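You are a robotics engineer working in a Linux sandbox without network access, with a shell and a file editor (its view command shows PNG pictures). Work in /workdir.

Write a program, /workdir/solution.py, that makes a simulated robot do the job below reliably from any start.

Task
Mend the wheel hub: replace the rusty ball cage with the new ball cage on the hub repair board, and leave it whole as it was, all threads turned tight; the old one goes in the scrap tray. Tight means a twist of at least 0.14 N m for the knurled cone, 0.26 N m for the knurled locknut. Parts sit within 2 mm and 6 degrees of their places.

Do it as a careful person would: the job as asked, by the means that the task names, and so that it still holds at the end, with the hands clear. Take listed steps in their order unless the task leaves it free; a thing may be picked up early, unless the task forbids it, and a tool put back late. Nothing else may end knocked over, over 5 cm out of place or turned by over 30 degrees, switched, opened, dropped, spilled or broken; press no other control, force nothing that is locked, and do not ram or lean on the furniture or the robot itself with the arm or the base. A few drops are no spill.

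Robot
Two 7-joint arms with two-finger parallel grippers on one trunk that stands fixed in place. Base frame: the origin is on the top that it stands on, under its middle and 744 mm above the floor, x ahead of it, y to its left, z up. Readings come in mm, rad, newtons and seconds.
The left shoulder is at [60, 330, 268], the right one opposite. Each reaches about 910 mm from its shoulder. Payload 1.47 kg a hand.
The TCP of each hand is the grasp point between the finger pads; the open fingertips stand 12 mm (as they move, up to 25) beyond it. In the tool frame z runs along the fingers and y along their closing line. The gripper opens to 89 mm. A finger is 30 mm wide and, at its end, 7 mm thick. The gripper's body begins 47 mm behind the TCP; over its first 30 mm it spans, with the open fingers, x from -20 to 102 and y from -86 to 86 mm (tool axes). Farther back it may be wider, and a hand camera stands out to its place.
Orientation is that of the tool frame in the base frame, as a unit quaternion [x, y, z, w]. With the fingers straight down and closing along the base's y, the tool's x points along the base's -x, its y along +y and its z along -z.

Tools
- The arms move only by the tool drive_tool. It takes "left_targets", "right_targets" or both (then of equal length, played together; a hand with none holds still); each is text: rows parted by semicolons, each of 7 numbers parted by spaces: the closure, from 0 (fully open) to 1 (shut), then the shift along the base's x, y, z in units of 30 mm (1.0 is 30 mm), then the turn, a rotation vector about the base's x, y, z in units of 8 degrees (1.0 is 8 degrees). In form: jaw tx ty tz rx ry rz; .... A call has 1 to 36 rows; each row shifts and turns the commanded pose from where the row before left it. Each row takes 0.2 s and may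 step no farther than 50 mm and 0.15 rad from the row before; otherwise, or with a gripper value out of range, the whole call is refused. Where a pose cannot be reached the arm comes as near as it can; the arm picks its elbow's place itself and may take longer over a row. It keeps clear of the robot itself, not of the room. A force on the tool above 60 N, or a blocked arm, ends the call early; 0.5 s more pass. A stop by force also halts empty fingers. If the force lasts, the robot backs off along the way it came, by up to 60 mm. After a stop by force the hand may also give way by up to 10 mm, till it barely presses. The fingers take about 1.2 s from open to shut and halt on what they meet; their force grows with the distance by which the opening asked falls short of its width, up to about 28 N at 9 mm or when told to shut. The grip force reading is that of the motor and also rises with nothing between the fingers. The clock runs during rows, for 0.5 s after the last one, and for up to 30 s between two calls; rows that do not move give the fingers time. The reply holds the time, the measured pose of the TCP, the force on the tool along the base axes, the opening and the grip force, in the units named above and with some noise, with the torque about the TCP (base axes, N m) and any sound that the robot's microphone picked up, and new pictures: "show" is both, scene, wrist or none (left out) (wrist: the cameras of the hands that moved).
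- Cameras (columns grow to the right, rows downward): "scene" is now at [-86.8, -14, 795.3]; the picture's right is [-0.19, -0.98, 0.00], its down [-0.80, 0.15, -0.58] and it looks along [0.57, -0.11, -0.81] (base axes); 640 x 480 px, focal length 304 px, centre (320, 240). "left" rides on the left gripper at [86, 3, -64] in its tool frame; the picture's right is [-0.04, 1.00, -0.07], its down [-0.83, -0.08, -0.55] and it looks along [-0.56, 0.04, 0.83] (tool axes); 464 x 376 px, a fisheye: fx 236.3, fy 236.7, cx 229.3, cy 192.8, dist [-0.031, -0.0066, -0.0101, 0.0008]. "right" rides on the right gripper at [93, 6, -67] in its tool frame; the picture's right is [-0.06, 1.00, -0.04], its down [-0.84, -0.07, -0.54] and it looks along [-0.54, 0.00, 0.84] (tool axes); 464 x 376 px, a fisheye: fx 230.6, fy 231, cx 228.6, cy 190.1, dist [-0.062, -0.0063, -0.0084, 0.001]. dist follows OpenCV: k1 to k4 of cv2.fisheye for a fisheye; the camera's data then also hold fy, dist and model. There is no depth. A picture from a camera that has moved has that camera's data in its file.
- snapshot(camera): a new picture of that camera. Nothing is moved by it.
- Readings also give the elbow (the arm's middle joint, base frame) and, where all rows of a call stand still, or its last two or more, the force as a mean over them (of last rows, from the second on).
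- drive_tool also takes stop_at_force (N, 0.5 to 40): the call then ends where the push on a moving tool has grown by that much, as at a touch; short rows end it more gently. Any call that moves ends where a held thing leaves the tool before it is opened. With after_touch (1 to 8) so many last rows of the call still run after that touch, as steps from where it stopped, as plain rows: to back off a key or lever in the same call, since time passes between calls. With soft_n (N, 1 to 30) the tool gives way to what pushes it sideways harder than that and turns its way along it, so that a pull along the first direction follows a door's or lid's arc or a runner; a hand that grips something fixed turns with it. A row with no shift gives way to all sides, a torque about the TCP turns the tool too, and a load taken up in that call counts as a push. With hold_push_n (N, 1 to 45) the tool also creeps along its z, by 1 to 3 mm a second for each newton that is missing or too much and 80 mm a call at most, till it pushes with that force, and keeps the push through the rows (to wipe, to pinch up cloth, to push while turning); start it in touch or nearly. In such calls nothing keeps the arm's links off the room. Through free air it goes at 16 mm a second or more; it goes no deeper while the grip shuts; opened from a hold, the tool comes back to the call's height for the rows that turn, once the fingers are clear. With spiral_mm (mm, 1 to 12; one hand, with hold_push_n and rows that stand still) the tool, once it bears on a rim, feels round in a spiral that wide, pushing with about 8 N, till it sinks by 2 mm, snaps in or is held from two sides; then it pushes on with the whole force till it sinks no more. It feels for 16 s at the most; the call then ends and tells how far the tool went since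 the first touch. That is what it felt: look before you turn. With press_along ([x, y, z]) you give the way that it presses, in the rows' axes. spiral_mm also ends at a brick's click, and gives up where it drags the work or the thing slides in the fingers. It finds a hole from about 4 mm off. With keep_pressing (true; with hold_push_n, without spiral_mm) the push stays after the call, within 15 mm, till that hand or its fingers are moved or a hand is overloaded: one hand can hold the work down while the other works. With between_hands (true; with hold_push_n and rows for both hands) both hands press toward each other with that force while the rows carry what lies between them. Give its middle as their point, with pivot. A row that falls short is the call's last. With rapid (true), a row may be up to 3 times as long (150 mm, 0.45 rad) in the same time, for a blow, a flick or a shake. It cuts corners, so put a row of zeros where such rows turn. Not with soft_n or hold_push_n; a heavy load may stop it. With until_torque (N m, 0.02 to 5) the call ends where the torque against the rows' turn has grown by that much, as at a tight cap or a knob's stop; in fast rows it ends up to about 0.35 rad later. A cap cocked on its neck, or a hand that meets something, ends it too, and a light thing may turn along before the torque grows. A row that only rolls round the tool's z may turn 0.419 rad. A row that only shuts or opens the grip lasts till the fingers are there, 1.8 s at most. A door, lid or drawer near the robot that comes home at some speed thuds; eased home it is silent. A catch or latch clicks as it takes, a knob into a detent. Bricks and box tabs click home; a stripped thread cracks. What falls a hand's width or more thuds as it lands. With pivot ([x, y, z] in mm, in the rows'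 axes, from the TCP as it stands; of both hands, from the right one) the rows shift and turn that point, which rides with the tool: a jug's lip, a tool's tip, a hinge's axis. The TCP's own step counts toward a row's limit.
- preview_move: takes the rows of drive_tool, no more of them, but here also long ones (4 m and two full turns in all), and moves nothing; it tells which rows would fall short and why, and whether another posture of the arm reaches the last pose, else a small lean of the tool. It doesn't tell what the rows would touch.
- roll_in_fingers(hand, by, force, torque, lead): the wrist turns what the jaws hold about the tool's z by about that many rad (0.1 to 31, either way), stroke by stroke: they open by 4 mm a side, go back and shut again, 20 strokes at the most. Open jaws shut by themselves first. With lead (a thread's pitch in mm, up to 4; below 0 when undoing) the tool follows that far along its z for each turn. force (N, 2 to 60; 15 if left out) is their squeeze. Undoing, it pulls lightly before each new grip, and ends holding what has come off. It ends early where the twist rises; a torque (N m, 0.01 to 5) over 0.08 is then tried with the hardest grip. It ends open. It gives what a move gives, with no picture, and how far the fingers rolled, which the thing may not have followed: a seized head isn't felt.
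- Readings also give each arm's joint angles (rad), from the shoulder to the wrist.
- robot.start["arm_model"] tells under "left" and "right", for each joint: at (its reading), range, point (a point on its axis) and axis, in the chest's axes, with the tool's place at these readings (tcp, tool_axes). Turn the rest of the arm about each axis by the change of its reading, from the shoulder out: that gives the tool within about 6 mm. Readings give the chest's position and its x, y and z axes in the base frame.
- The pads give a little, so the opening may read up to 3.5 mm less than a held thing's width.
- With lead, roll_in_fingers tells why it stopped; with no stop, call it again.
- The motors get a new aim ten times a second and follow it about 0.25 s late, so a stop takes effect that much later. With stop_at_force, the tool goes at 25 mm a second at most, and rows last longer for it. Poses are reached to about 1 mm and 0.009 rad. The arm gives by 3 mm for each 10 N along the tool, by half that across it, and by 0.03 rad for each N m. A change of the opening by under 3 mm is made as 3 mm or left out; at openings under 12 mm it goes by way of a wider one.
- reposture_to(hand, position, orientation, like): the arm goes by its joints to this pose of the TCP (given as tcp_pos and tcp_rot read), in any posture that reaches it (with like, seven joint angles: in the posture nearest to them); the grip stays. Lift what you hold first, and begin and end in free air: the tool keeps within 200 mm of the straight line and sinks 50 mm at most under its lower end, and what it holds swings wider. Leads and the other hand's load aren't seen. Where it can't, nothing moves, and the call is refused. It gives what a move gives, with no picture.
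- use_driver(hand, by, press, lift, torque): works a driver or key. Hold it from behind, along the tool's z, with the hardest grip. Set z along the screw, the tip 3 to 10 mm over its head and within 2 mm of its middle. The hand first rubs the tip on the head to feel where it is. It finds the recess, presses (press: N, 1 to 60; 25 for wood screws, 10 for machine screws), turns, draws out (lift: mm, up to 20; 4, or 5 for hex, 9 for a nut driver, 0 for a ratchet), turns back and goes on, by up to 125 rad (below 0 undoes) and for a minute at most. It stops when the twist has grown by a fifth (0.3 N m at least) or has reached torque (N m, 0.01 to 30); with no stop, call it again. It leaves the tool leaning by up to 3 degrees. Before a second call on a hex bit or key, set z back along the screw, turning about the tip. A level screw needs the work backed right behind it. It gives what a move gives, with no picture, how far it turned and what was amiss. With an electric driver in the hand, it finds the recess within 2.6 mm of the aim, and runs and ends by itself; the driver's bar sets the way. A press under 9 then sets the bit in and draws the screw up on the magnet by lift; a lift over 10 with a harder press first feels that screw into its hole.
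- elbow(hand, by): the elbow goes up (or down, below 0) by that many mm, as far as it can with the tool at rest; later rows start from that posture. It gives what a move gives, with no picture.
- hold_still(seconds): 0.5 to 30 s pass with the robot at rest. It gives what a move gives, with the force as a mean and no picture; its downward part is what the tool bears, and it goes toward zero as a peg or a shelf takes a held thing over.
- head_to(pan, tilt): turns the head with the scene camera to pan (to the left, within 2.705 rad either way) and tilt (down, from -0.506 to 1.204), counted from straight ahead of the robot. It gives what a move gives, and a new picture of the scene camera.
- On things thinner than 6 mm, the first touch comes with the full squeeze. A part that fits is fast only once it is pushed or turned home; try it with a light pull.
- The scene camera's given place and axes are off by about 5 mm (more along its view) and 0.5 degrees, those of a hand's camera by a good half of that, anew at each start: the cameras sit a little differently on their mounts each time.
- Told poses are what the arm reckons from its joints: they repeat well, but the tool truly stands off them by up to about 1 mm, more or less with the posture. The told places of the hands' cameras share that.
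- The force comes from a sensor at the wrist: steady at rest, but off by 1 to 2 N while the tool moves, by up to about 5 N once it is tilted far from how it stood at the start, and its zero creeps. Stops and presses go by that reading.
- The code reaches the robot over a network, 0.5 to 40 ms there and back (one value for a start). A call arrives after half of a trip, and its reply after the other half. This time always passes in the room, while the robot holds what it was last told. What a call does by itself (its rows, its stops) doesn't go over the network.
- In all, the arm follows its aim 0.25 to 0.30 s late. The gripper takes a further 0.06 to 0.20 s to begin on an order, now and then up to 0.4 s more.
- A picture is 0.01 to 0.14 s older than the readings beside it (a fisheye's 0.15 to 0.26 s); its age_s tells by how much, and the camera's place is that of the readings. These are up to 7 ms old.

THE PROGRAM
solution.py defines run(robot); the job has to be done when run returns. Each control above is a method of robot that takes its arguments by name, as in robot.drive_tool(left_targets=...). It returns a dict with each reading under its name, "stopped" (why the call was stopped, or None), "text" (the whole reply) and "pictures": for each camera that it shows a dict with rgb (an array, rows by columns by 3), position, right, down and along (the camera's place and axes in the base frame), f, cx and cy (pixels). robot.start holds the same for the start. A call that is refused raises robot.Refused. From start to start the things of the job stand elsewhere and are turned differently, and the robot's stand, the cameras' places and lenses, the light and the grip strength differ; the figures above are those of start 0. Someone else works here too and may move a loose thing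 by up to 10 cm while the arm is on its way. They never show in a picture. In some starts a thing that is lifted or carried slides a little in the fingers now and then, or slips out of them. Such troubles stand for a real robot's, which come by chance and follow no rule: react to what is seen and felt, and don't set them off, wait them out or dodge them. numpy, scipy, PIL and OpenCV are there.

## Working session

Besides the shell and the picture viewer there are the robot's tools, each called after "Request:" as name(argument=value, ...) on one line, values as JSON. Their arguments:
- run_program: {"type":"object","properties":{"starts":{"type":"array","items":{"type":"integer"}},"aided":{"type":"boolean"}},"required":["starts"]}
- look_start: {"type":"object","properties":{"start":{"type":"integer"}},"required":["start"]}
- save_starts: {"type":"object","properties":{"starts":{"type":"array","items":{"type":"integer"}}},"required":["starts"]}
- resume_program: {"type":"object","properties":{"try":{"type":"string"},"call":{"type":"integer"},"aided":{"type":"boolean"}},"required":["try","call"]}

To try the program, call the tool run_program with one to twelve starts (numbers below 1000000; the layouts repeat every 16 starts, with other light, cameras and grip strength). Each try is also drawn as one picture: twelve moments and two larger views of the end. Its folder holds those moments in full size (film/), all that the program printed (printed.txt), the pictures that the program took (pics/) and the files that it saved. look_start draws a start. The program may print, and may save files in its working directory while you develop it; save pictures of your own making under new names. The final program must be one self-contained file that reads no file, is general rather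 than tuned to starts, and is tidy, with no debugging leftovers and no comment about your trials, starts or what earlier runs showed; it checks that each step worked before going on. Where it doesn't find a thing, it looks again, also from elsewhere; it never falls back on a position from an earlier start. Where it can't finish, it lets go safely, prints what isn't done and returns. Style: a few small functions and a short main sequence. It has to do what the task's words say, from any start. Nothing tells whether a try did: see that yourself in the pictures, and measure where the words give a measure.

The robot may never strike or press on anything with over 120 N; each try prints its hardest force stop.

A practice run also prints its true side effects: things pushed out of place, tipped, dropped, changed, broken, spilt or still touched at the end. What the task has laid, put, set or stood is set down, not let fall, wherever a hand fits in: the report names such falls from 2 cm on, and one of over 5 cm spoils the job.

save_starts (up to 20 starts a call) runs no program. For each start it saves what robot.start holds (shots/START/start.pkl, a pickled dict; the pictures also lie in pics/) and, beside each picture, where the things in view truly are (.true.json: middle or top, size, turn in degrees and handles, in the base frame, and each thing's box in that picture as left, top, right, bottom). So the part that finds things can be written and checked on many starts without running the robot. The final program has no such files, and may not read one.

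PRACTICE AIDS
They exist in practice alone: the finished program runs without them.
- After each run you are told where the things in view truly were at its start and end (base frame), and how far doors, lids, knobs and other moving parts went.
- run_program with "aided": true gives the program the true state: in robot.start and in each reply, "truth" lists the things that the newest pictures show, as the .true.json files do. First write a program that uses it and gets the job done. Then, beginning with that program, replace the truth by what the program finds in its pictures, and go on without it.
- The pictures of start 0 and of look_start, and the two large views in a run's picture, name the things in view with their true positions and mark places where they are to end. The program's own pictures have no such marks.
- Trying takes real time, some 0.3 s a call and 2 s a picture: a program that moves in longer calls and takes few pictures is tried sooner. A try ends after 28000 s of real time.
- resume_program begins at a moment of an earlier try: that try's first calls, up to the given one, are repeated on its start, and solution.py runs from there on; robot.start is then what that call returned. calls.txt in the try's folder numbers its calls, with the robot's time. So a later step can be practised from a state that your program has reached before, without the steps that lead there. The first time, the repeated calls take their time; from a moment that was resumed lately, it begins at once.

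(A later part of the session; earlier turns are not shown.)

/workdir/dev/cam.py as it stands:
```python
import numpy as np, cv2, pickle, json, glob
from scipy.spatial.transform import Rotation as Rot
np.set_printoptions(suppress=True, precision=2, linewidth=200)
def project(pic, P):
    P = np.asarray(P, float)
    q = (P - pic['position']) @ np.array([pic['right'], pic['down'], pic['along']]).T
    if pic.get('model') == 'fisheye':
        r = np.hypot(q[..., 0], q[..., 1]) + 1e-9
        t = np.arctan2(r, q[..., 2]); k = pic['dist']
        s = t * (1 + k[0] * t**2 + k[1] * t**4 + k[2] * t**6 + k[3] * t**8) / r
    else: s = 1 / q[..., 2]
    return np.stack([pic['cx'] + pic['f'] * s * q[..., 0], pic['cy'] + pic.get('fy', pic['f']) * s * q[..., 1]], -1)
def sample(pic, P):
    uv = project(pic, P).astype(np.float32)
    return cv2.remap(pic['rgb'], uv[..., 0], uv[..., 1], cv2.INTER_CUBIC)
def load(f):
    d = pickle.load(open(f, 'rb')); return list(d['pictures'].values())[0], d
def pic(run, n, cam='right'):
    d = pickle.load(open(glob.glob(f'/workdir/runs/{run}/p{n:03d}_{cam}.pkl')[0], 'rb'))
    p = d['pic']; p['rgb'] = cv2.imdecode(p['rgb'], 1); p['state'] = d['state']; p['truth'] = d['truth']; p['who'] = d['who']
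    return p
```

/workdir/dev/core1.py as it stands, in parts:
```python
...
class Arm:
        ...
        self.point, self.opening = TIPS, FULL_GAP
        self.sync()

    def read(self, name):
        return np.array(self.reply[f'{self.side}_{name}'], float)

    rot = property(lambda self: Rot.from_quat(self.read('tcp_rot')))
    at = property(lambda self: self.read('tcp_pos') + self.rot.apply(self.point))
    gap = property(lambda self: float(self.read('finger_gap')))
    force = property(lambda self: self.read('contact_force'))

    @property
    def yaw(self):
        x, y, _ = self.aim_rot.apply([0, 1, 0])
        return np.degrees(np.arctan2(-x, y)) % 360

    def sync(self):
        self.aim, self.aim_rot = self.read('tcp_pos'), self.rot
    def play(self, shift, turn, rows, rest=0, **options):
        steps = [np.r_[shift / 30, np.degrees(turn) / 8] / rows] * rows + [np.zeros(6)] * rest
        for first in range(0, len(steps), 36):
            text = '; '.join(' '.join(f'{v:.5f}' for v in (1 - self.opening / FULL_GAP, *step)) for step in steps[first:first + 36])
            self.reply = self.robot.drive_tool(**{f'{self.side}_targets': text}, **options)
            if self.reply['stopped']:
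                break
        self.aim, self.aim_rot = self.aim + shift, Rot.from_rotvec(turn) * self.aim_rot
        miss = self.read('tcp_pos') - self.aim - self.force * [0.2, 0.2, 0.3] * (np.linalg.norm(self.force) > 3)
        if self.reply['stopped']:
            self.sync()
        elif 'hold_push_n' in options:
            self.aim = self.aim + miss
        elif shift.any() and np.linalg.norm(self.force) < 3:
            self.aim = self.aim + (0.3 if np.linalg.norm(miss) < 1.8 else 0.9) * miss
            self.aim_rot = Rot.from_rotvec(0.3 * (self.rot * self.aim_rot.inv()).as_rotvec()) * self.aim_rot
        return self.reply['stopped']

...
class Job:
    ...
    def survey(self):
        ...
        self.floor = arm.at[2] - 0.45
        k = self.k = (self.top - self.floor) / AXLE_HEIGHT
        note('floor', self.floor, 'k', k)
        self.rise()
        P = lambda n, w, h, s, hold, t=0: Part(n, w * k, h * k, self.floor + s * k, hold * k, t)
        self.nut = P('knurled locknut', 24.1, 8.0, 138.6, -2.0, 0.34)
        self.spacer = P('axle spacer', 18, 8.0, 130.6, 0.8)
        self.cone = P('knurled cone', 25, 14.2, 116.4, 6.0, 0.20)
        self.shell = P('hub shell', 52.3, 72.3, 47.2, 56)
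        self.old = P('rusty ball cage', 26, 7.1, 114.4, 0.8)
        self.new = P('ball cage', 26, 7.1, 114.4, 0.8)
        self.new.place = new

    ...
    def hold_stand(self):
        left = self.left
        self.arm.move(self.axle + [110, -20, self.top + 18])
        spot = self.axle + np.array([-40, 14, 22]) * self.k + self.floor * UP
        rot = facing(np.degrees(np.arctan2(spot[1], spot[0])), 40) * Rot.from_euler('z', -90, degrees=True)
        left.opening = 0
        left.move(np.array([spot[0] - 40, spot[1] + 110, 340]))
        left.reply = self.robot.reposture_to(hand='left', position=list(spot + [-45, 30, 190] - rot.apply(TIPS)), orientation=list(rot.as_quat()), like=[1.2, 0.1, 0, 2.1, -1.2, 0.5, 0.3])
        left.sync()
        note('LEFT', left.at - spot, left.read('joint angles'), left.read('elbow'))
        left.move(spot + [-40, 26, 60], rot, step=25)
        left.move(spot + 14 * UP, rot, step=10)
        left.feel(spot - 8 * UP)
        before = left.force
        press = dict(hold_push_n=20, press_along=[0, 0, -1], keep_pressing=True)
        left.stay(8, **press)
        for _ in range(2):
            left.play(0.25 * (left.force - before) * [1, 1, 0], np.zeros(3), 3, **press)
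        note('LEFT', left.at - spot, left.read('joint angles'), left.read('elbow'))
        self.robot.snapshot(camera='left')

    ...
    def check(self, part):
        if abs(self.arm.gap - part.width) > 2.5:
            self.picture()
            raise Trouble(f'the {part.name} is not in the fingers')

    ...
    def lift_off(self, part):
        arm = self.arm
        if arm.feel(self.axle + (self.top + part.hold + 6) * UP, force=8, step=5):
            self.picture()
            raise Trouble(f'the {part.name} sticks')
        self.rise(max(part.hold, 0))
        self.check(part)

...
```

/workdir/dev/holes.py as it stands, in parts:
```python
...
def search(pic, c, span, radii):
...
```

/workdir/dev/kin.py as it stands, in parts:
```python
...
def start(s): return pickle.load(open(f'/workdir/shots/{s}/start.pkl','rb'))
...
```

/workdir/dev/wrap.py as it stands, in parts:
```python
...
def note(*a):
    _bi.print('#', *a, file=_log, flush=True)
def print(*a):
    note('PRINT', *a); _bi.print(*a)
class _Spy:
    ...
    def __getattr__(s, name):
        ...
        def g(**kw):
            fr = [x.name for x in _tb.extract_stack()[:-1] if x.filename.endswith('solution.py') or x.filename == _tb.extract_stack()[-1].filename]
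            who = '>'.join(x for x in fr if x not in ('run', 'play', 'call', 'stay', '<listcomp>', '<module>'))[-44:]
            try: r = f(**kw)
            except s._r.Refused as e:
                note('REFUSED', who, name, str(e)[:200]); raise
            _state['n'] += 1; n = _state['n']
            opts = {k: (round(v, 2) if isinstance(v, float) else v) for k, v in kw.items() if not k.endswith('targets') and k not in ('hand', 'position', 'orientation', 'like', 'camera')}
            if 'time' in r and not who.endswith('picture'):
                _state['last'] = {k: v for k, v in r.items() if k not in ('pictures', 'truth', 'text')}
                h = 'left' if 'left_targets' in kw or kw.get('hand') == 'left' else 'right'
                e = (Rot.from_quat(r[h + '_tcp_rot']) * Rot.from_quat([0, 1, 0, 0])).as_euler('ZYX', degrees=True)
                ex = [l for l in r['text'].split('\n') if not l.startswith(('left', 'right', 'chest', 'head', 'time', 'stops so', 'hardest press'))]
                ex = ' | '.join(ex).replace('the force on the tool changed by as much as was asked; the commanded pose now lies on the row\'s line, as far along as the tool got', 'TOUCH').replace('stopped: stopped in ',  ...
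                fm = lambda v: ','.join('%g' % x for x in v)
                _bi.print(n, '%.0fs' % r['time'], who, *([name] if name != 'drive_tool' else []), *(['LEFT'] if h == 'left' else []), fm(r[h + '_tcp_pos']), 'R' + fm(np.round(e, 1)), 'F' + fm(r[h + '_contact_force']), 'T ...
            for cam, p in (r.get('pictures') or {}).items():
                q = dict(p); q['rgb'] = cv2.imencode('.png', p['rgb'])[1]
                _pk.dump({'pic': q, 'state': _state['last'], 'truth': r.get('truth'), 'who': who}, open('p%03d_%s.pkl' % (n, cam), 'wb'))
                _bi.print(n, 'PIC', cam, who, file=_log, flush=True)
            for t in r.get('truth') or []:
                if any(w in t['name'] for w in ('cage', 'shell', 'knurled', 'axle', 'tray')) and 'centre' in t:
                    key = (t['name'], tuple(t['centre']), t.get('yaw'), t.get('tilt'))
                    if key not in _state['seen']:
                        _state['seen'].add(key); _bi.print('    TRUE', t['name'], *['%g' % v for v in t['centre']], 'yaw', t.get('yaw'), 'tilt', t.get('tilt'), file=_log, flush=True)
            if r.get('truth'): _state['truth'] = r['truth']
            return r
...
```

View /tmp/a.png

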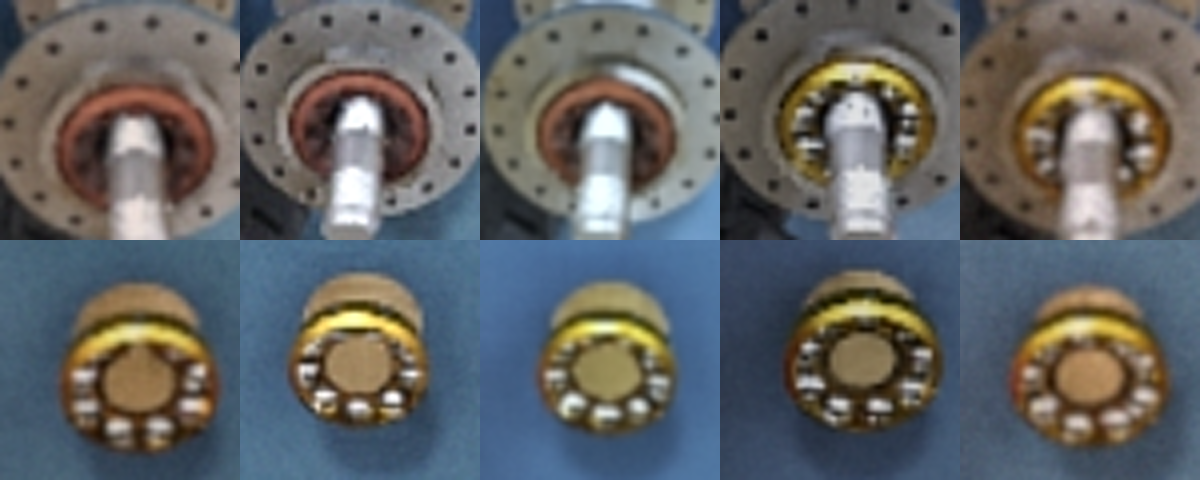

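```bash
cd /workdir && cat > dev/core2.py <<'E'
"""Mend the wheel hub: swap its rusty ball cage for the new one.

The right hand does the work; the left one holds the stand down while threads are turned.
Places come from the cameras, heights and the hub's size from touch. Units: mm, degrees, N, N m.
"""
from dataclasses import dataclass

import cv2
import numpy as np
from scipy.spatial.transform import Rotation as Rot

UP, LEVEL = np.array([0.0, 0.0, 1.0]), np.array([1.0, 1.0, 0.0])
OFFSETS = np.dstack([*np.mgrid[-300:301, -300:301], np.zeros((601, 601))])

# Points of a hand, in its tool frame.
TIPS = np.array([0.0, 0.0, 24.7])
SIDE_EDGE = np.array([-15.0, 0.0, 8.0])
LEANING_TIPS = np.array([-2.0, 0.0, 21.5])
CAMERA = np.array([93.0, 6.0, -67.0])
FULL_GAP = 89.0

# Where the hands wait, and postures that leave the wrists room to turn.
LEFT_REST, RIGHT_REST = np.array([360.0, 170.0, 390.0]), np.array([400.0, -330.0, 315.0])
LEFT_POSTURE, RIGHT_POSTURE = [1.2, 0.1, 0, 2.1, -1.2, 0.5, 0.3], [0, -0.5, 0, 2.1, 0, 1.5, 0]
STROKE = (15.0, 285.0)

# The hub's proportions, scaled by the height of the axle as touched.
AXLE_HEIGHT, AXLE_WIDTH, PITCH = 152.0, 9.5, 1.0
FLANGE_HEIGHT, FLANGE_WIDTH, RIM_HEIGHT = 114.5, 52.3, 119.5
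LOWER_SEAT, UPPER_SEAT, POST_HEIGHT = 45.2, 114.4, 10.0


class Trouble(Exception):
    """A step did not work."""


@dataclass(eq=False)
class Part:
    name: str
    width: float
    height: float
    seat: float               # z of its foot in the whole hub
    hold: float               # fingertips above its foot in a grip
    twist: float = 0.0        # what counts as tight, for a threaded part
    place: np.ndarray = None  # where it lies; None while it is on the axle


# ---------------------------------------------------------------- seeing

def top_view(picture, middle):
    """The picture laid onto the level plane through middle, one pixel for each of OFFSETS."""
    axes = np.array([picture['right'], picture['down'], picture['along']])
    x, y, z = np.moveaxis((middle + OFFSETS - picture['position']) @ axes.T, -1, 0)
    if picture.get('model') == 'fisheye':
        off = np.hypot(x, y) + 1e-9
        angle = np.minimum(np.arctan2(off, z), 1.35)
        scale = angle * np.polyval([*picture['dist'][::-1], 1], angle ** 2) / off
    else:
        scale = 1 / np.maximum(z, 1)
    column = picture['cx'] + picture['f'] * scale * x
    row = picture['cy'] + picture.get('fy', picture['f']) * scale * y
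    view = cv2.remap(np.float32(picture['rgb']), np.float32(column), np.float32(row), cv2.INTER_LINEAR)
    return cv2.GaussianBlur(view, (0, 0), 1.0)


def distances(offset):
    return np.hypot(OFFSETS[..., 0] - offset[0], OFFSETS[..., 1] - offset[1])


def best(score):
    return np.unravel_index(score.argmax(), score.shape)


def blueness(view):
    return (view[..., 2] - view[..., 0]) / (view[..., 2] + view[..., 0] + 30)


def board_mask(view):
    """The largest blue patch with all that stands on it."""
    blue = cv2.morphologyEx(np.uint8(blueness(view) > 0.09), cv2.MORPH_OPEN, np.ones((9, 9)))
    patches, _ = cv2.findContours(blue, cv2.RETR_EXTERNAL, cv2.CHAIN_APPROX_SIMPLE)
    mask = np.zeros_like(blue)
    if patches:
        cv2.fillConvexPoly(mask, cv2.convexHull(max(patches, key=cv2.contourArea)), 1)
    return mask > 0


def tray_score(view):
    """Near 1 in the middle of a large red patch."""
    return cv2.GaussianBlur(np.float32(view[..., 0] > 1.6 * view[..., 1:].max(-1) + 5), (0, 0), 25)


def disc_score(view, width):
    """Near 1 in the middle of a round thing of about that width on the blue board."""
    blue, angles, score = blueness(view), np.radians(np.arange(0, 360, 15)), 0
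    for radius in np.c_[np.cos(angles), np.sin(angles)] * width / 2:
        inside, outside = (np.roll(blue, np.rint(-share * radius).astype(int), (0, 1)) for share in (0.75, 1.3))
        score += np.clip((outside - inside) / 0.12, 0, 1) / len(angles)
    return cv2.GaussianBlur(score, (0, 0), width / 12)


def redness(view):
    """Hue of the cage in the middle, with the flange taken as grey: near 0.8 for rust, 0.3 for brass."""
    apart = distances((0, 0))
    red, green, blue = (view[apart < 16] / np.median(view[(apart > 17) & (apart < 22)], axis=0)).T
    weight = np.maximum(red - blue, 0) ** 2
    return weight @ (red - green) / (weight @ (red - blue))


# ---------------------------------------------------------------- moving

def facing(yaw, lean=0.0):
    """Fingers down with the camera toward yaw + 180; a lean above 0 lowers the camera."""
    return Rot.from_euler('ZY', [yaw, -lean], degrees=True) * Rot.from_quat([0, 1, 0, 0])


def yaw_of(rot):
    x, y, _ = rot.apply([0, 1, 0])
    return np.degrees(np.arctan2(-x, y)) % 360


class Arm:
    """Takes a point of one hand to places in the base frame."""

    def __init__(self, robot, side, readings):
        self.robot, self.side, self.readings = robot, side, readings
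        self.point, self.opening = TIPS, FULL_GAP
        self.aim, self.aim_rot = self.read('tcp_pos'), self.rot

    def read(self, name):
        return np.array(self.readings[f'{self.side}_{name}'], float)

    rot = property(lambda self: Rot.from_quat(self.read('tcp_rot')))
    at = property(lambda self: self.read('tcp_pos') + self.rot.apply(self.point))
    gap = property(lambda self: float(self.read('finger_gap')))
    force = property(lambda self: self.read('contact_force'))

    def play(self, rows, shift=0 * UP, turn=0 * UP, **options):
        """Shift and turn the commanded pose in equal rows; tells whether something stopped it."""
        row = ' '.join(f'{v:.5f}' for v in (1 - self.opening / FULL_GAP, *shift / 30 / rows, *np.degrees(turn) / 8 / rows))
        for remaining in range(rows, 0, -36):
            targets = {f'{self.side}_targets': '; '.join([row] * min(remaining, 36))}
            self.readings.update(self.robot.drive_tool(**targets, **options))
            if self.readings['stopped']:
                self.aim, self.aim_rot = self.read('tcp_pos'), self.rot
                return True
        self.aim, self.aim_rot = self.aim + shift, Rot.from_rotvec(turn) * self.aim_rot
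        miss = self.read('tcp_pos') - self.aim
        if 'hold_push_n' in options:
            self.aim += miss - self.force * [0.2, 0.2, 0.3]
        elif shift.any() and np.linalg.norm(self.force) < 3:
            self.aim += (0.3 if np.linalg.norm(miss) < 1.8 else 0.9) * miss
            self.aim_rot = Rot.from_rotvec(0.3 * (self.rot * self.aim_rot.inv()).as_rotvec()) * self.aim_rot
        return False

    def go(self, to, rot, step, **options):
        shift, turn = to - rot.apply(self.point) - self.aim, (rot * self.aim_rot.inv()).as_rotvec()
        return self.play(int(max(np.linalg.norm(shift) / step, np.linalg.norm(turn) / 0.145)) + 1, shift, turn, **options)

    def move(self, to, rot=None, step=28.0):
        """Through free air, never the short way round past the wrist's stop."""
        rot = self.aim_rot if rot is None else rot
        yaws = yaw_of(self.aim_rot), yaw_of(rot)
        if np.ptp(yaws) > 150:
            self.go((self.at + to) / 2, facing(np.mean(yaws)), step)
        if self.go(to, rot, step) or np.linalg.norm(self.at - to) > 8:
            self.aim, self.aim_rot = self.read('tcp_pos'), self.rot
            raise Trouble(f'the {self.side} hand does not get to {np.round(to)}')

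    def feel(self, to, force=3.0, step=1.5):
        """Toward a place till the hand touches something; tells whether it did."""
        return self.go(to, self.aim_rot, step, stop_at_force=force)

    def roll(self, yaw, pitch=0.0, step=23.0, **options):
        by = yaw - yaw_of(self.aim_rot)
        return self.play(int(abs(by) / step) + 1, pitch * by / 360 * UP, np.radians(by) * UP, **options)

    def jaws(self, gap):
        self.opening = min(gap, FULL_GAP)
        self.play(2)

    def reposture(self, to, rot, like):
        self.readings.update(self.robot.reposture_to(
            hand=self.side, position=list(to - rot.apply(self.point)), orientation=list(rot.as_quat()), like=like))
        self.aim, self.aim_rot = self.read('tcp_pos'), self.rot


# ---------------------------------------------------------------- the job

class Job:
    def __init__(self, robot):
        readings = dict(robot.start)
        self.robot, self.left, self.arm = robot, Arm(robot, 'left', readings), Arm(robot, 'right', readings)
        self.floor, self.top, self.scale = 0.0, AXLE_HEIGHT + 45, 1.0  # safe guesses till they are touched
        self.camera_error = np.zeros(3)
        self.parts, self.posts, self.stand_held = [], [], False

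    # Finding things.

    def view(self, place, height):
        self.arm.play(1)
        return top_view(self.robot.snapshot(camera='right')['pictures']['right'], place + (self.floor + height) * UP)

    def look_down(self, place, height, yaw=270):
        rot = facing(yaw, -20)
        self.arm.move(place + (self.top + 142) * UP - rot.apply(CAMERA - self.arm.point), rot)
        return self.view(place - facing(yaw).apply(self.camera_error), height)

    def look(self, place, height, width, taken=(), yaw=270):
        """Where a disc of that width (the tray, with none) is seen from above a place, or None."""
        view = self.look_down(place, height, yaw)
        score = (disc_score(view, width) if width else tray_score(view)) * board_mask(view) - distances((0, 0)) / 2000
        for other, radius in taken:
            score[distances(other - place) < radius] = 0
        note('LOOK', round(width), round(score.max(), 2), place + OFFSETS[best(score)])
        return place + OFFSETS[best(score)] if score.max() > 0.5 else None

    def find(self, near, height, width, taken=()):
        """Look from several places till a thing is seen right under the camera; None if it never is."""
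        for aside in ((0, 0, 0), (110, 0, 0), (-70, 0, 0), (0, -90, 0), (0, 70, 0)):
            seen = near + aside
            for _ in range(3):
                place, seen = seen, self.look(seen, height, width, taken)
                if seen is None:
                    break
                if np.linalg.norm(seen - place) < 10:
                    return seen
        return None

    def find_board(self):
        for pan in (-0.25, -0.6, 0.1):
            picture = self.robot.head_to(pan=pan, tilt=1.0)['pictures']['scene']
            middle = np.array(picture['position']) - np.array(picture['along']) * picture['position'][2] / picture['along'][2]
            board = board_mask(top_view(picture, middle))
            note('BOARD', board.sum(), middle + OFFSETS[board].mean(0))
            if board.sum() > 60000:
                return middle + OFFSETS[board].mean(0)
        raise Trouble('the board is not found')

    def find_hub(self, near, height=FLANGE_HEIGHT, width=FLANGE_WIDTH):
        """Two opposite views give the axle's place and the camera's error."""
        one = self.find(near, height, width, [(part.place, 20) for part in self.parts if part.place is not None])
        other = None if one is None else self.look(one, height, width, yaw=90)
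        if other is None or np.linalg.norm(other - one) > 20:
            raise Trouble('the hub is not found')
        self.axle = (one + other) / 2
        self.camera_error += facing(270).inv().apply(self.axle - one)

    def find_part(self, part):
        """Sets where it lies on the board; one that is not there counts as being on the axle."""
        taken = [(self.axle, 40)] + [(post, 12) for post in self.posts]
        taken += [(other.place, 20) for other in self.parts if other is not part and other.place is not None]
        part.place = self.find(self.axle + (150, 0, 0) if part.place is None else part.place, part.height, part.width, taken)

    def free_spot(self, tall=False):
        """Bare board with room for the fingers, out of the way of both hands."""
        self.arm.move(self.axle + self.arm.at[2] * UP, facing(180))
        blue = cv2.morphologyEx(np.uint8(blueness(self.view(self.axle, 0)) > 0.09), cv2.MORPH_CLOSE, np.ones((5, 5)))
        room = cv2.distanceTransform(blue, cv2.DIST_L2, 5)
        x, y = OFFSETS[..., 0], OFFSETS[..., 1]
        allowed, liked = ((x > -75) & (y > 0), (-30, 105)) if tall else ((x > 60) | (x > -20) & (y < 0), (85, -70))
        score = np.minimum(room, 38) - 0.05 * distances(liked)
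        spot = best(np.where(allowed & (distances((0, 0)) > 108), score, -np.inf))
        note('SPOT', OFFSETS[spot], room[spot])
        if room[spot] < 22:
            raise Trouble('there is no free room on the board')
        return self.axle + OFFSETS[spot]

    # Touching and gripping.

    def rise(self, extra=0.0):
        self.arm.move(self.arm.at * LEVEL + (self.top + 18 + extra) * UP)

    def hover(self, place, height, rot=None):
        self.arm.move(place + self.arm.at[2] * UP, rot)
        self.arm.move(place + (self.floor + height) * UP, rot)

    def touch(self, place, highest, lowest):
        """The z of what the shut fingers meet at a place."""
        self.arm.opening = 0
        self.hover(place, highest, facing(180))
        if not self.arm.feel(place + (self.floor + lowest) * UP, step=2):
            raise Trouble(f'nothing is felt at {np.round(place)}')
        return self.arm.at[2]

    def pinch(self, place, level, width, yaws):
        """Shut on a thing from each yaw in turn; gives its middle as felt."""
        arm = self.arm
        for yaw in yaws:
            arm.jaws(width + 13)
            arm.roll(yaw)
            arm.go(place + level * UP, facing(yaw), 5, stop_at_force=4)
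            before = arm.force
            arm.jaws(0)
            across = arm.rot.apply([0, 1, 0]) * LEVEL
            place = place + across * ((arm.at - place + 0.1 * (arm.force - before)) @ across)
        return place

    def centre(self):
        """Feel where the axle is now."""
        self.arm.opening = self.nut.width + 13
        self.hover(self.axle, self.top - self.floor + 12, facing(180))
        axle = self.pinch(self.axle, self.top - 12 * self.scale, self.nut.width, (270, 180))
        note('AXLE', axle, axle - self.axle, self.arm.read('joint angles'), self.left.force)
        if self.arm.gap < AXLE_WIDTH / 2:
            raise Trouble('the axle is not felt')
        self.axle = axle
        self.arm.jaws(self.nut.width + 8)

    def stack_top(self, part):
        """The z of the top of what is on the axle, felt close beside it."""
        arm, expected = self.arm, part.seat + part.height
        arm.move(self.axle + (self.top + 8) * UP, facing(yaw_of(arm.aim_rot)))
        arm.jaws(AXLE_WIDTH * self.scale + 3.5)
        if not arm.feel(self.axle + (expected + 8) * UP, step=4):
            arm.feel(self.axle + (expected - 6) * UP)
        top = arm.at[2]
        note('STACK', part.name, round(top - expected, 2))
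        arm.move(arm.at + 2 * UP)
        return top

    def holds(self, part):
        return self.arm.opening == 0 and abs(self.arm.gap - part.width) < 2.5

    def check_held(self, part):
        if not self.holds(part):
            raise Trouble(f'the {part.name} is not in the fingers')

    def check_seated(self, part):
        if not -1.5 < self.stack_top(part) - part.seat - part.height < 2.7:
            raise Trouble(f'the {part.name} is not in its seat')

    def grip_level(self, part):
        foot = self.stack_top(part) - part.height
        if foot < part.seat - 4:
            raise Trouble(f'the {part.name} is not on the axle')
        return foot + part.hold

    def grip(self, part, level, yaw):
        """Take a part on the axle from above."""
        self.arm.jaws(part.width + 8)
        self.arm.roll(yaw)
        self.arm.go(self.axle + level * UP, facing(yaw), 5, stop_at_force=6)
        self.arm.jaws(0)
        self.check_held(part)

    # The left hand.

    def hold_stand(self):
        left = self.left
        if self.stand_held and left.force[2] > 12:
            return
        self.rise()
        self.arm.move(self.axle + (110, -20, self.top + 18), facing(180))
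        self.free_stand()
        spot = self.axle + np.array([-40, 14, 22]) * self.scale + self.floor * UP
        rot = facing(np.degrees(np.arctan2(spot[1], spot[0])), 40) * Rot.from_euler('z', -90, degrees=True)
        left.opening, self.stand_held = 0, True
        left.move(spot + (-40, 110, 310))
        left.reposture(spot + (-45, 30, 190), rot, LEFT_POSTURE)
        left.move(spot + (-40, 26, 60), rot)
        left.move(spot + 14 * UP, rot, step=10)
        if not left.feel(spot - 8 * UP):
            raise Trouble('the stand is not felt')
        before, press = left.force, dict(hold_push_n=20, press_along=[0, 0, -1], keep_pressing=True)
        left.play(8, **press)
        for _ in range(2):  # give way sideways, so that the stand is pressed but not shoved
            left.play(3, 0.25 * (left.force - before) * LEVEL, **press)

    def free_stand(self):
        if self.stand_held:
            self.stand_held = False
            self.left.go(self.left.at + (-10, 6, 25), self.left.aim_rot, 6)
            for to in (self.axle + (-85, 44, 200), self.axle + (-80, 124, 340), LEFT_REST):
                self.left.move(to)

    # Threads.

    def unscrew(self, part):
        """Stroke by stroke, till a light pull lifts it."""
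        arm = self.arm
        level = first = self.grip_level(part)
        for stroke in range(18):
            self.grip(part, level, STROKE[0])
            stiff = arm.roll(STROKE[1], PITCH * self.scale, until_torque=0.1)
            if stiff:
                arm.roll(STROKE[1], PITCH * self.scale, step=10)
            if not arm.feel(self.axle + (level + 6) * UP, force=5, step=2.5):
                return
            level += PITCH * self.scale * np.ptp(STROKE) / 360
            if stiff:
                arm.jaws(part.width + 8)
                level = self.grip_level(part)
            if stroke > 3 and level < first + 0.5:
                break
        raise Trouble(f'the {part.name} does not come undone')

    def run_down(self, part):
        level = self.grip_level(part)
        for _ in range(16):
            self.grip(part, level, STROKE[1])
            if self.arm.roll(STROKE[0], 1.5 * PITCH, step=14, until_torque=0.08):
                break
            level = max(level - PITCH * self.scale * np.ptp(STROKE) / 360, part.seat + part.hold)
        self.arm.jaws(part.width + 8)

    def tighten(self, part):
        """Turn slowly to well over the twist asked for; slipping pads get there over several strokes."""
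        self.hold_stand()
        self.check_seated(part)
        for margin in (1.4, 1.4, 1.4, 1.4, 1.4, 1.2, 1.0):
            self.grip(part, part.seat + part.hold, STROKE[1])
            if self.arm.roll(STROKE[0], step=4, until_torque=margin * part.twist):
                note('TIGHT', part.name, margin, self.arm.read('torque'))
                break
        else:
            print(f'Not confirmed: the pads slip on the {part.name} before {part.twist} N m is felt.')
        self.arm.jaws(part.width + 8)
        self.rise()

    # Carrying.

    def lift(self, part):
        clear = max(part.hold, 0)
        if self.arm.feel(self.arm.at * LEVEL + (self.top + clear + 10) * UP, force=8, step=5):
            raise Trouble(f'the {part.name} sticks')
        self.rise(clear + 4)
        self.check_held(part)

    def park(self, part):
        arm = self.arm
        spot = self.free_spot(tall=part is self.shell)
        self.hover(spot, max(part.hold, 0) + 12)
        self.check_held(part)
        if not arm.feel(spot + (self.floor + part.hold - 10) * UP):
            raise Trouble(f'the {part.name} does not meet the board')
        part.place = arm.at * LEVEL
        arm.jaws(part.width + 14)
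        self.rise()

    def fetch(self, part, foot):
        """Take a part where it lies, from two sides in turn so that it sits in the middle of the hand."""
        x, y, _ = part.place - self.axle
        outward = 180 + np.clip(np.degrees(np.arctan2(y, x)), -45, 45)
        self.arm.opening = part.width + 13
        self.hover(part.place, foot - self.floor + part.height + 10, facing(outward + 45))
        part.place = self.pinch(part.place, foot + max(part.hold, 0.4), part.width, (outward + 45, outward - 45))
        self.check_held(part)

    def slide_on(self, part, slack):
        """Lower the held part over the axle till it is no more than slack above its seat."""
        arm, place, hold = self.arm, self.axle, max(part.hold, 0.4)
        self.hover(place, self.top - self.floor + hold + 8)
        for _ in range(4):
            self.check_held(part)
            for foot, step in ((self.top - 6, 2), (part.seat + slack + 3, 5), (part.seat - 3, 1.5)):
                if arm.at[2] > foot + hold and arm.feel(place + (foot + hold) * UP, step=step):
                    break
            note('SLIDE', part.name, 'to top', round(arm.at[2] - hold - self.top, 1), 'to seat', round(arm.at[2] - hold - part.seat, 1))
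            if arm.at[2] - hold < part.seat + slack:
                part.place = None
                return
            arm.play(4, hold_push_n=6, spiral_mm=4, press_along=[0, 0, -1])
            place = arm.at * LEVEL
        raise Trouble(f'the {part.name} does not go onto the axle')

    # The steps.

    def survey(self):
        """Find the hub and measure the board's height and the hub's size."""
        self.left.move(self.left.at * LEVEL + LEFT_REST[2] * UP)
        self.left.move(LEFT_REST)
        self.arm.reposture(RIGHT_REST, facing(180), RIGHT_POSTURE)
        self.find_hub(self.find_board())
        self.top = self.touch(self.axle, AXLE_HEIGHT + 38, AXLE_HEIGHT - 30)
        self.rise()
        floor = self.touch(self.free_spot(), 35, -15)
        self.rise()
        scale = (self.top - floor) / AXLE_HEIGHT
        note('FLOOR', floor, scale, self.camera_error)
        if not 0.85 < scale < 1.15:
            raise Trouble('the top of the axle is not found')
        self.floor, self.scale = floor, scale
        self.parts = self.nut, self.spacer, self.cone, self.shell, self.old, self.new = [
            Part(name, width * scale, height * scale, floor + seat * scale, hold * scale, twist)
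            for name, width, height, seat, hold, twist in (
                ('locknut', 24.1, 8.0, 138.6, -2.0, 0.26),
                ('spacer', 18.0, 8.0, 130.6, 0.4, 0),
                ('cone', 25.0, 14.2, 116.4, 5.8, 0.14),
                ('hub shell', FLANGE_WIDTH, 74.3, 47.2, 55.5, 0),
                ('rusty cage', 26.0, 7.1, UPPER_SEAT, 0.4, 0),
                ('new cage', 26.0, 7.1, UPPER_SEAT, 0.4, 0))]

    def take_off(self, part):
        if part.place is not None:
            return
        if part.twist:
            self.hold_stand()
        self.centre()
        if part.twist:
            self.unscrew(part)
        else:
            self.grip(part, self.grip_level(part), 180)
        self.lift(part)
        self.arm.roll(180)
        self.park(part)

    def find_rust(self):
        """Tells whether the rusty cage is the lower one, under the shell."""
        self.free_stand()
        hue = redness(self.look_down(self.axle, RIM_HEIGHT * self.scale))
        note('RUST', hue)
        self.lower = hue < 0.55
        if self.lower:
            self.old.seat = self.new.seat = self.floor + LOWER_SEAT * self.scale
        return self.lower

    def grip_upper_cage(self):
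        """It stands so little above the shell's rim that only the fingers' sharp side edges catch it."""
        arm, rim = self.arm, self.floor + RIM_HEIGHT * self.scale
        arm.opening = self.old.width + 6
        self.rise(20)
        arm.roll(270)
        arm.point = SIDE_EDGE
        arm.move(self.axle + (self.top + 30) * UP, facing(270, -90))
        arm.move(self.axle + (rim + 7) * UP, facing(270, -90), step=12)
        arm.feel(self.axle + (rim - 4) * UP)

    def grip_lower_cage(self):
        """The hand leans, for the axle is longer than the fingers."""
        arm = self.arm
        arm.opening = self.old.width + 12
        self.rise(7)
        arm.point = LEANING_TIPS
        self.hover(self.axle, self.old.seat - self.floor + 35, facing(110, 26))
        arm.feel(self.axle + self.old.seat * UP, step=4)

    def scrap(self, part):
        arm = self.arm
        if part.place is None:
            self.centre()
            self.grip_lower_cage() if self.lower else self.grip_upper_cage()
            arm.jaws(0)
        else:
            self.fetch(part, self.floor)
        self.lift(part)
        self.rise(20)
        tray = self.find(self.axle + (170, 0, 0), 15, 0)
        if tray is None:
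            raise Trouble('the scrap tray is not found')
        self.hover(tray, 42, facing(270, -40) if arm.point is SIDE_EDGE else facing(180, 5))
        self.check_held(part)
        arm.feel(tray + (self.floor - 5) * UP, step=3)
        note('TRAY', arm.at[2] - self.floor)
        if arm.at[2] > self.floor + 24:
            raise Trouble('the bottom of the tray is not felt')
        arm.jaws(part.width + 10)
        part.place = tray
        self.rest()

    def fetch_new_cage(self, part):
        """From its post or from the board; leaning, if it is to go to the lower seat."""
        arm, lean = self.arm, facing(110 if self.old.place[1] > part.place[1] else 250, 26)
        top = self.touch(part.place, 32, 2)
        note('PEG', top - self.floor)
        foot = self.floor + POST_HEIGHT * (top > self.floor + part.height + POST_HEIGHT / 2)
        arm.move(arm.at + 10 * UP)
        self.fetch(part, foot)
        if self.lower:
            arm.jaws(part.width + 12)
            arm.move(arm.at + 30 * UP)
            arm.point = LEANING_TIPS
            arm.move(part.place + (foot + 30) * UP, lean)
            arm.go(part.place + foot * UP, lean, 3, stop_at_force=3)
            arm.jaws(0)
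            arm.point = arm.rot.inv().apply(part.place + (foot + part.hold) * UP - arm.read('tcp_pos')) * [1, 0, 1]
        arm.feel(arm.at + 14 * UP, force=8, step=3)
        self.check_held(part)
        if foot > self.floor:
            self.posts.append(part.place)

    def put_on(self, part):
        arm = self.arm
        if part.twist:
            self.hold_stand()
        self.centre()
        self.rise()
        self.find_part(part)
        if part.place is not None:
            self.fetch_new_cage(part) if part is self.new else self.fetch(part, self.floor)
            self.rise(max(part.hold, 0) + 6)
            upright = arm.point is TIPS
            arm.move(self.axle + arm.at[2] * UP, facing(180) if upright else facing(110, 26))
            self.slide_on(part, 11 * self.scale if part.twist else 6.2 if part is self.new and upright else 1.5)
            if part.twist:
                arm.play(1, -UP)
                arm.roll(STROKE[0], PITCH, step=14, until_torque=0.08)
            arm.jaws(part.width + 10)
            self.rise(6)
            arm.point = TIPS
        self.hover(self.axle, self.top - self.floor + 18, facing(yaw_of(arm.aim_rot)))
        if part.twist:
            self.run_down(part)
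        if not (part is self.new and self.lower):  # there the shell's height tells
            self.check_seated(part)

    def rest(self):
        self.arm.move(self.arm.at * LEVEL + 260 * UP)
        self.arm.point = TIPS
        self.arm.move(RIGHT_REST, facing(180))
        self.arm.reposture(RIGHT_REST, facing(180), RIGHT_POSTURE)

    # When a step fails.

    def let_go(self, part):
        """Set down a loose part; leave one that is fast where it is."""
        if part and self.holds(part):
            try:
                self.lift(part)
                self.arm.point = TIPS
                self.rise(max(part.hold, 0) + 20)
                self.park(part)
            except Trouble as trouble:
                print(f'While letting go: {trouble}.')
        self.arm.jaws(self.arm.gap + 8)
        self.rest()
        self.free_stand()

    def attempt(self, step, *parts):
        """Do a step; after a failure let go, see where things are now and try again."""
        for again in (False, True, True):
            try:
                if again and parts:
                    bare = () if self.shell.place is None else (LOWER_SEAT, self.old.width)
                    self.find_hub(self.axle, *bare)
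                    self.find_part(*parts)
                return step(*parts)
            except (Trouble, self.robot.Refused) as trouble:
                print(f'Trouble: {trouble}.')
                self.let_go(parts[0] if parts else None)
        raise Trouble(' '.join([step.__name__.replace('_', ' '), *(f'the {part.name}' for part in parts)]))


def run(robot):
    job = Job(robot)
    try:
        job.attempt(job.survey)
        stack = [job.nut, job.spacer, job.cone]
        for part in stack:
            job.attempt(job.take_off, part)
        if job.attempt(job.find_rust):
            stack.append(job.shell)
            job.attempt(job.take_off, job.shell)
        job.attempt(job.scrap, job.old)
        for part in [job.new, *reversed(stack)]:
            job.attempt(job.put_on, part)
            if part.twist:
                job.attempt(job.tighten, part)
        job.let_go(None)
        print('The hub is mended.')
    except (Trouble, robot.Refused) as trouble:
        print(f'Not done: {trouble}, and the steps after that.')
E
cat > dev/vt.py <<'E'
import sys; sys.path.insert(0,'dev')
from cam import pic, load, pickle, glob
import core2 as C, numpy as np, cv2, json, re
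np.set_printoptions(suppress=True, precision=2)
for s in range(16):
    d=pickle.load(open(f'shots/{s}/start.pkl','rb')); p=d['pictures']['scene']
    m=np.array(p['position'])-np.array(p['along'])*p['position'][2]/p['along'][2]; b=C.board_mask(C.top_view(p,m))
    print(s,b.sum()//1000,np.round(m+C.OFFSETS[b].mean(0))[:2],end='; ')
print()
def det(p,t,z,w):
    c=np.array([*t['centre'][:2],z]); v=C.top_view(p,c); sc=(C.disc_score(v,w) if w else C.tray_score(v))*C.board_mask(v); d=C.distances((0,0))
    a=sc*(d<20); o=sc*(d>(60 if not w else 30))
    return '%.2f%s/%.2f'%(a.max(),C.OFFSETS[C.best(a)][:2].astype(int),o.max())
for s in [1,2,3,4,5,6,7,8,10,12,13,15]:
    out=[]
    for n in ('ov0','ov1'):
        try: p,d=load(f'runs/004_start{s}/{n}.pkl')
        except Exception: continue
        T=d['truth']
        for t in T:
            if t['name']=='hub shell': out.append('H'+det(p,t,115,52))
            if t['name']=='scrap tray': out.append('T'+det(p,t,22,0))
            if t['name']=='ball cage' and t['centre'][2]<40: out.append('C'+det(p,t,15,26))
    print(s,*sorted(out))
for r in ['009_start3','009_start12','009_start13','009_start8','009_start9']:
    L=open(f'runs/{r}/log.txt').read(); out=[]
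    p=pic(r,int(re.search(r'(\d+) PIC right picture',L).group(1)))
    for t in p['truth']:
        if t['name'] in('knurled cone','knurled locknut','axle spacer'): out.append(t['name'][-4:]+det(p,t,t['centre'][2]+4,t['size'][0]))
        if 'cage' in t['name'] and t['centre'][2]>100: out.append('%s %.2f'%(t['name'],C.redness(C.top_view(p,np.array(t['centre'])+[0,0,2]))))
    print(r,*out)
E
python3 dev/vt.py
```

```text
0 136 [ 405. -221.]; 1 129 [ 370. -228.]; 2 141 [ 411. -210.]; 3 142 [ 435. -190.]; 4 142 [ 415. -169.]; 5 114 [ 402. -198.]; 6 123 [ 380. -204.]; 7 123 [ 431. -167.]; 8 126 [ 383. -248.]; 9 111 [ 403. -183.]; 10 122 [ 420. -189.]; 11 139 [ 445. -206.]; 12 139 [ 387. -195.]; 13 138 [ 435. -206.]; 14 111 [ 390. -209.]; 15 148 [ 401. -235.]; 
1 C0.98[ 4 -1]/0.71 C0.98[5 0]/0.80 H0.86[6 1]/0.62 H0.91[2 0]/0.68 T0.89[5 3]/0.45 T0.89[6 3]/0.51
2 C0.97[6 2]/0.72 C0.98[7 3]/0.70 H0.92[2 2]/0.55 H0.92[5 2]/0.53 T0.87[-6 13]/0.46 T0.88[-1 13]/0.50
3 C0.96[5 4]/0.78 C0.98[3 1]/0.66 H0.86[-17   0]/0.60 H0.94[-5  1]/0.64 T0.93[5 7]/0.60 T0.93[5 8]/0.65
4 C0.95[ 0 -3]/0.78 C0.99[-2 -3]/0.70 H0.87[-18  -6]/0.69 H0.94[-5 -6]/0.59 T0.90[-2 -6]/0.37 T0.92[ 0 -4]/0.38
5 C0.98[5 0]/0.75 C0.99[4 1]/0.67 H0.88[-8 -4]/0.67 H0.96[ 1 -3]/0.67 T0.90[2 4]/0.48 T0.90[4 1]/0.50
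6 C0.98[3 0]/0.80 C0.99[ 4 -2]/0.66 H0.87[-2  0]/0.63 H0.93[1 0]/0.67 T0.89[5 1]/0.43 T0.89[5 2]/0.48
7 C0.98[-4  5]/0.79 C0.99[-4  2]/0.78 H0.91[-14  -2]/0.68 H0.96[-2  1]/0.71 T0.88[-2  2]/0.40 T0.89[-2  3]/0.44
8 C0.95[-2  0]/0.81 C0.96[-3 -1]/0.66 H0.89[-16  -1]/0.68 H0.91[-3  0]/0.75 T0.88[0 0]/0.45 T0.88[0 1]/0.50
10 C0.97[-3  2]/0.74 C0.98[1 0]/0.85 H0.85[ 3 -1]/0.72 H0.89[3 0]/0.75 T0.89[ 2 -1]/0.45 T0.89[-2  2]/0.47
12 C0.96[ 3 -2]/0.67 C0.98[5 0]/0.62 H0.81[3 0]/0.63 H0.91[3 0]/0.65 T0.89[3 3]/0.44 T0.90[5 1]/0.47
13 C0.42[3 6]/0.63 C0.97[-1  5]/0.72 H0.93[0 3]/0.66 H0.95[1 2]/0.65 T0.91[2 4]/0.53 T0.92[0 6]/0.55
15 C0.96[-2  2]/0.75 C0.99[0 0]/0.73 H0.88[-11  -1]/0.70 H0.92[0 0]/0.76 T0.92[ 2 -1]/0.51 T0.92[-1  1]/0.52
009_start3 acer0.99[ 0 -2]/0.78 cone0.96[-2  1]/0.97 knut0.97[0 0]/0.97 rusty ball cage 0.80
009_start12 acer1.00[2 0]/0.78 cone0.89[0 1]/0.94 knut0.95[1 1]/0.95 rusty ball cage 0.79
009_start13 acer1.00[-2 -3]/0.86 cone0.89[-4  0]/0.97 knut0.98[-4 -2]/0.96 rusty ball cage 0.68
009_start8 ball cage 0.19 acer0.99[ 1 -1]/0.96 cone0.93[ 0 -2]/0.96 knut0.96[ 0 -2]/0.95
009_start9 ball cage 0.21 acer1.00[ 1 -2]/0.82 cone0.94[ 1 -2]/0.97 knut0.97[0 0]/0.95
```

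```bash
cd /workdir && python3 - <<'E'
s=open('dev/core2.py').read()
s=s.replace("view[..., 0] + 30)","view[..., 0] + 60)").replace("blueness(view) > 0.09","blueness(view) > 0.08").replace("0)) > 0.09)","0)) > 0.08)")
s=s.replace("score += np.clip((outside - inside) / 0.12, 0, 1) / len(angles)","score += np.clip(3 * (outside - inside) / np.maximum(outside, 0.1) - 0.8, 0, 1) * (outside > 0.04) / len(angles)")
open('dev/core2.py','w').write(s)
s=open('dev/vt.py').read()
s=s.replace("for s in range(16):","for s in range(0):").replace("return '%.2f%s/%.2f'%(a.max(),C.OFFSETS[C.best(a)][:2].astype(int),o.max())","return '%.2f/%.2f%s'%(a.max(),o.max(),C.OFFSETS[C.best(o)][:2].astype(int) if o.max()>.65 else '')").replace("            if t['name']=='scrap tray'","            if 0 and t['name']=='scrap tray'")
open('dev/vt.py','w').write(s)
E
python3 dev/vt.py
```

```text
1 C0.86/0.46 C0.92/0.45 H0.82/0.46 H0.88/0.47
2 C0.74/0.44 C0.87/0.44 H0.85/0.45 H0.89/0.45
3 C0.62/0.47 C0.71/0.45 H0.67/0.46 H0.88/0.47
4 C0.72/0.44 C0.82/0.42 H0.71/0.44 H0.91/0.44
5 C0.87/0.47 C0.92/0.47 H0.80/0.46 H0.93/0.46
6 C0.87/0.46 C0.92/0.47 H0.79/0.47 H0.91/0.46
7 C0.66/0.47 C0.75/0.47 H0.67/0.46 H0.88/0.47
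8 C0.67/0.47 C0.70/0.47 H0.68/0.50 H0.89/0.52
10 C0.81/0.44 C0.88/0.43 H0.73/0.49 H0.87/0.45
12 C0.81/0.48 C0.91/0.46 H0.75/0.45 H0.88/0.49
13 C0.39/0.46 C0.84/0.47 H0.90/0.46 H0.92/0.46
15 C0.61/0.48 C0.66/0.46 H0.65/0.47 H0.86/0.47
009_start3 acer0.58/0.55 cone0.94/0.93[ 43 -36] knut0.92/0.94[-46  37] rusty ball cage 0.80
009_start12 acer0.74/0.80[  65 -116] cone0.83/0.91[-3 50] knut0.94/0.91[  3 -48] rusty ball cage 0.79
009_start13 acer0.81/0.88[  61 -129] cone0.79/0.93[-31  85] knut0.95/0.91[-39  39] rusty ball cage 0.68
009_start8 ball cage 0.19 acer0.79/0.61 cone0.90/0.91[ 41 -32] knut0.94/0.94[-42  28]
009_start9 ball cage 0.21 acer0.55/0.52 cone0.92/0.90[-27 129] knut0.86/0.94[  29 -133]
```

```bash
cd /workdir && python3 - <<'E'
s=open('dev/core2.py').read()
s=s.replace("""    for radius in np.c_[np.cos(angles), np.sin(angles)] * width / 2:
        inside, outside = (np.roll(blue, np.rint(-share * radius).astype(int), (0, 1)) for share in (0.75, 1.3))
""","""    for way in np.c_[np.cos(angles), np.sin(angles)]:
        inside, outside = (np.roll(blue, np.rint(-radius * way).astype(int), (0, 1)) for radius in (0.38 * width, 0.55 * width + 6))
""")
open('dev/core2.py','w').write(s)
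E
python3 dev/vt.py
```

```text
1 C0.96/0.50 C0.96/0.50 H0.84/0.46 H0.88/0.48
2 C0.97/0.49 C0.98/0.49 H0.86/0.45 H0.90/0.46
3 C0.93/0.52 C0.98/0.51 H0.68/0.46 H0.89/0.47
4 C0.96/0.48 C0.98/0.48 H0.72/0.44 H0.92/0.44
5 C0.98/0.51 C0.98/0.53 H0.81/0.47 H0.94/0.47
6 C0.97/0.50 C0.97/0.51 H0.80/0.48 H0.91/0.47
7 C0.97/0.52 C0.98/0.52 H0.69/0.47 H0.89/0.48
8 C0.96/0.51 C0.98/0.50 H0.69/0.52 H0.90/0.54
10 C0.96/0.49 C0.97/0.48 H0.74/0.50 H0.87/0.45
12 C0.97/0.51 C0.97/0.52 H0.75/0.46 H0.88/0.50
13 C0.40/0.49 C0.97/0.51 H0.90/0.46 H0.92/0.47
15 C0.92/0.52 C0.97/0.51 H0.66/0.48 H0.88/0.48
009_start3 acer1.00/0.99[-66  85] cone0.95/0.97[ 43 -36] knut0.99/0.98[-46  37] rusty ball cage 0.80
009_start12 acer1.00/1.00[  65 -116] cone0.83/0.91[-3 50] knut0.95/0.90[  3 -48] rusty ball cage 0.79
009_start13 acer1.00/1.00[ 33 -44] cone0.78/0.94[-31  85] knut0.97/0.89[-39  39] rusty ball cage 0.68
009_start8 ball cage 0.19 acer1.00/0.99[-56 135] cone0.91/0.98[ 136 -155] knut0.94/0.98[  96 -127]
009_start9 ball cage 0.21 acer1.00/0.99[ -9 -55] cone0.94/0.98[-27 129] knut0.99/0.97[  28 -133]
```

```bash
cd /workdir && grep -h "leftF" runs/009_start{3,13}/log.txt | sed 's/.*leftF//' | head -4; python3 - <<'E'
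s=open('dev/core2.py').read()
def rep(a,b):
    global s
    assert s.count(a)==1,(s.count(a),a); s=s.replace(a,b)
rep("""        score = (disc_score(view, width) if width else tray_score(view)) * board_mask(view) - distances((0, 0)) / 2000
        for other, radius in taken:
            score[distances(other - place) < radius] = 0
        note('LOOK', round(width), round(score.max(), 2), place + OFFSETS[best(score)])
        return place + OFFSETS[best(score)] if score.max() > 0.5 else None
""","""        score = (disc_score(view, width) if width else tray_score(view)) * board_mask(view)
        for other, radius in taken:
            score[distances(other - place) < radius] = 0
        likeliest = best(score + (score > 0.6) * (distances((0, 0)) < 12))
        note('LOOK', round(width), round(score[likeliest], 2), place + OFFSETS[likeliest])
        return place + OFFSETS[likeliest] if score[likeliest] > 0.6 else None
""")
rep("""        self.top = self.touch(self.axle, AXLE_HEIGHT + 38, AXLE_HEIGHT - 30)""","""        top = self.touch(self.axle, AXLE_HEIGHT + 38, AXLE_HEIGHT - 30)""")
rep("scale = (self.top - floor) / AXLE_HEIGHT","scale = (top - floor) / AXLE_HEIGHT")
rep("self.floor, self.scale = floor, scale","self.floor, self.top, self.scale = floor, top, scale")
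rep("""('new cage', 26.0, 7.1, UPPER_SEAT, 0.4, 0))]
""","""('new cage', 26.0, 7.1, UPPER_SEAT, 0.4, 0))]
        self.find_part(self.new)
        if self.new.place is None:
            raise Trouble('the new cage is not found')
""")
rep("""    def check_seated(self, part):
        if not -1.5 < self.stack_top(part) - part.seat - part.height < 2.7:
            raise Trouble(f'the {part.name} is not in its seat')
""","""    def seated(self, part):
        return -1.5 < self.stack_top(part) - part.seat - part.height < 2.7
""")
rep("""        self.hold_stand()
        self.check_seated(part)
        for margin in (1.4, 1.4, 1.4, 1.4, 1.4, 1.2, 1.0):
            self.grip(part, part.seat + part.hold, STROKE[1])""","""        for margin in (1.4, 1.4, 1.4, 1.4, 1.4, 1.2, 1.0):
            self.grip(part, part.seat + part.hold, STROKE[1])""")
rep("""        self.arm.jaws(part.width + 8)
        self.rise()

    # Carrying""","""        self.arm.jaws(part.width + 8)

    # Carrying""")
a=s.index("    def put_on(self, part):"); b=s.index("    def rest(self):")
s=s[:a]+'''    def bring(self, part):
        """From where it lies onto the axle."""
        arm = self.arm
        self.fetch_new_cage(part) if part is self.new else self.fetch(part, self.floor)
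        self.rise(max(part.hold, 0) + 6)
        upright = arm.point is TIPS
        arm.move(self.axle + arm.at[2] * UP, facing(180) if upright else facing(110, 26))
        self.slide_on(part, 11 * self.scale if part.twist else 8 if part is self.new and upright else 2)
        if part.twist:
            arm.play(1, -UP)
            arm.roll(STROKE[0], PITCH, step=14, until_torque=0.08)
        arm.jaws(part.width + 10)
        self.rise(6)
        arm.point = TIPS

    def put_on(self, part):
        if part.twist:
            self.hold_stand()
        self.centre()
        self.rise()
        self.find_part(part)
        self.centre() if part.place is None else self.bring(part)
        if part.twist:
            self.run_down(part)
        out_of_reach = part is self.new and self.lower  # the height of the shell on it tells
        if not out_of_reach and not self.seated(part):
            self.take_off(part)
            raise Trouble(f'the {part.name} did not get to its seat')
        if part.twist:
            self.tighten(part)
        self.rise()

'''+s[b:]
rep("""            job.attempt(job.put_on, part)
            if part.twist:
                job.attempt(job.tighten, part)
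""","""            job.attempt(job.put_on, part)
""")
rep("""        self.arm.jaws(self.arm.gap + 8)
        self.rest()
        self.free_stand()
""","""        self.arm.jaws(self.arm.gap + 8)
        try:
            self.rest()
        finally:
            self.free_stand()
""")
open('dev/core2.py','w').write(s)
w=open('dev/wrap.py').read()
w=w.replace("'run', 'play', 'call', 'stay',","'run', 'play', 'go', 'attempt', 'stay',").replace("who.endswith('picture')","who.endswith('view')")
open('dev/wrap.py','w').write(w)
E
cat dev/core2.py dev/wrap.py > solution.py; python3 -m pyflakes solution.py 2>/dev/null | head; wc -l dev/core2.py
```

```text
 [-0.3, 4.1, 20.3] [278.7, -189.1, 52.6]
 [0.3, 3.8, 19.9] [278.7, -189.3, 52.6]
 [0.5, 3.3, 19.8] [278.8, -189.4, 52.6]
 [0.7, 3.1, 20.4] [278.9, -189.3, 52.4]
669 dev/core2.py
```

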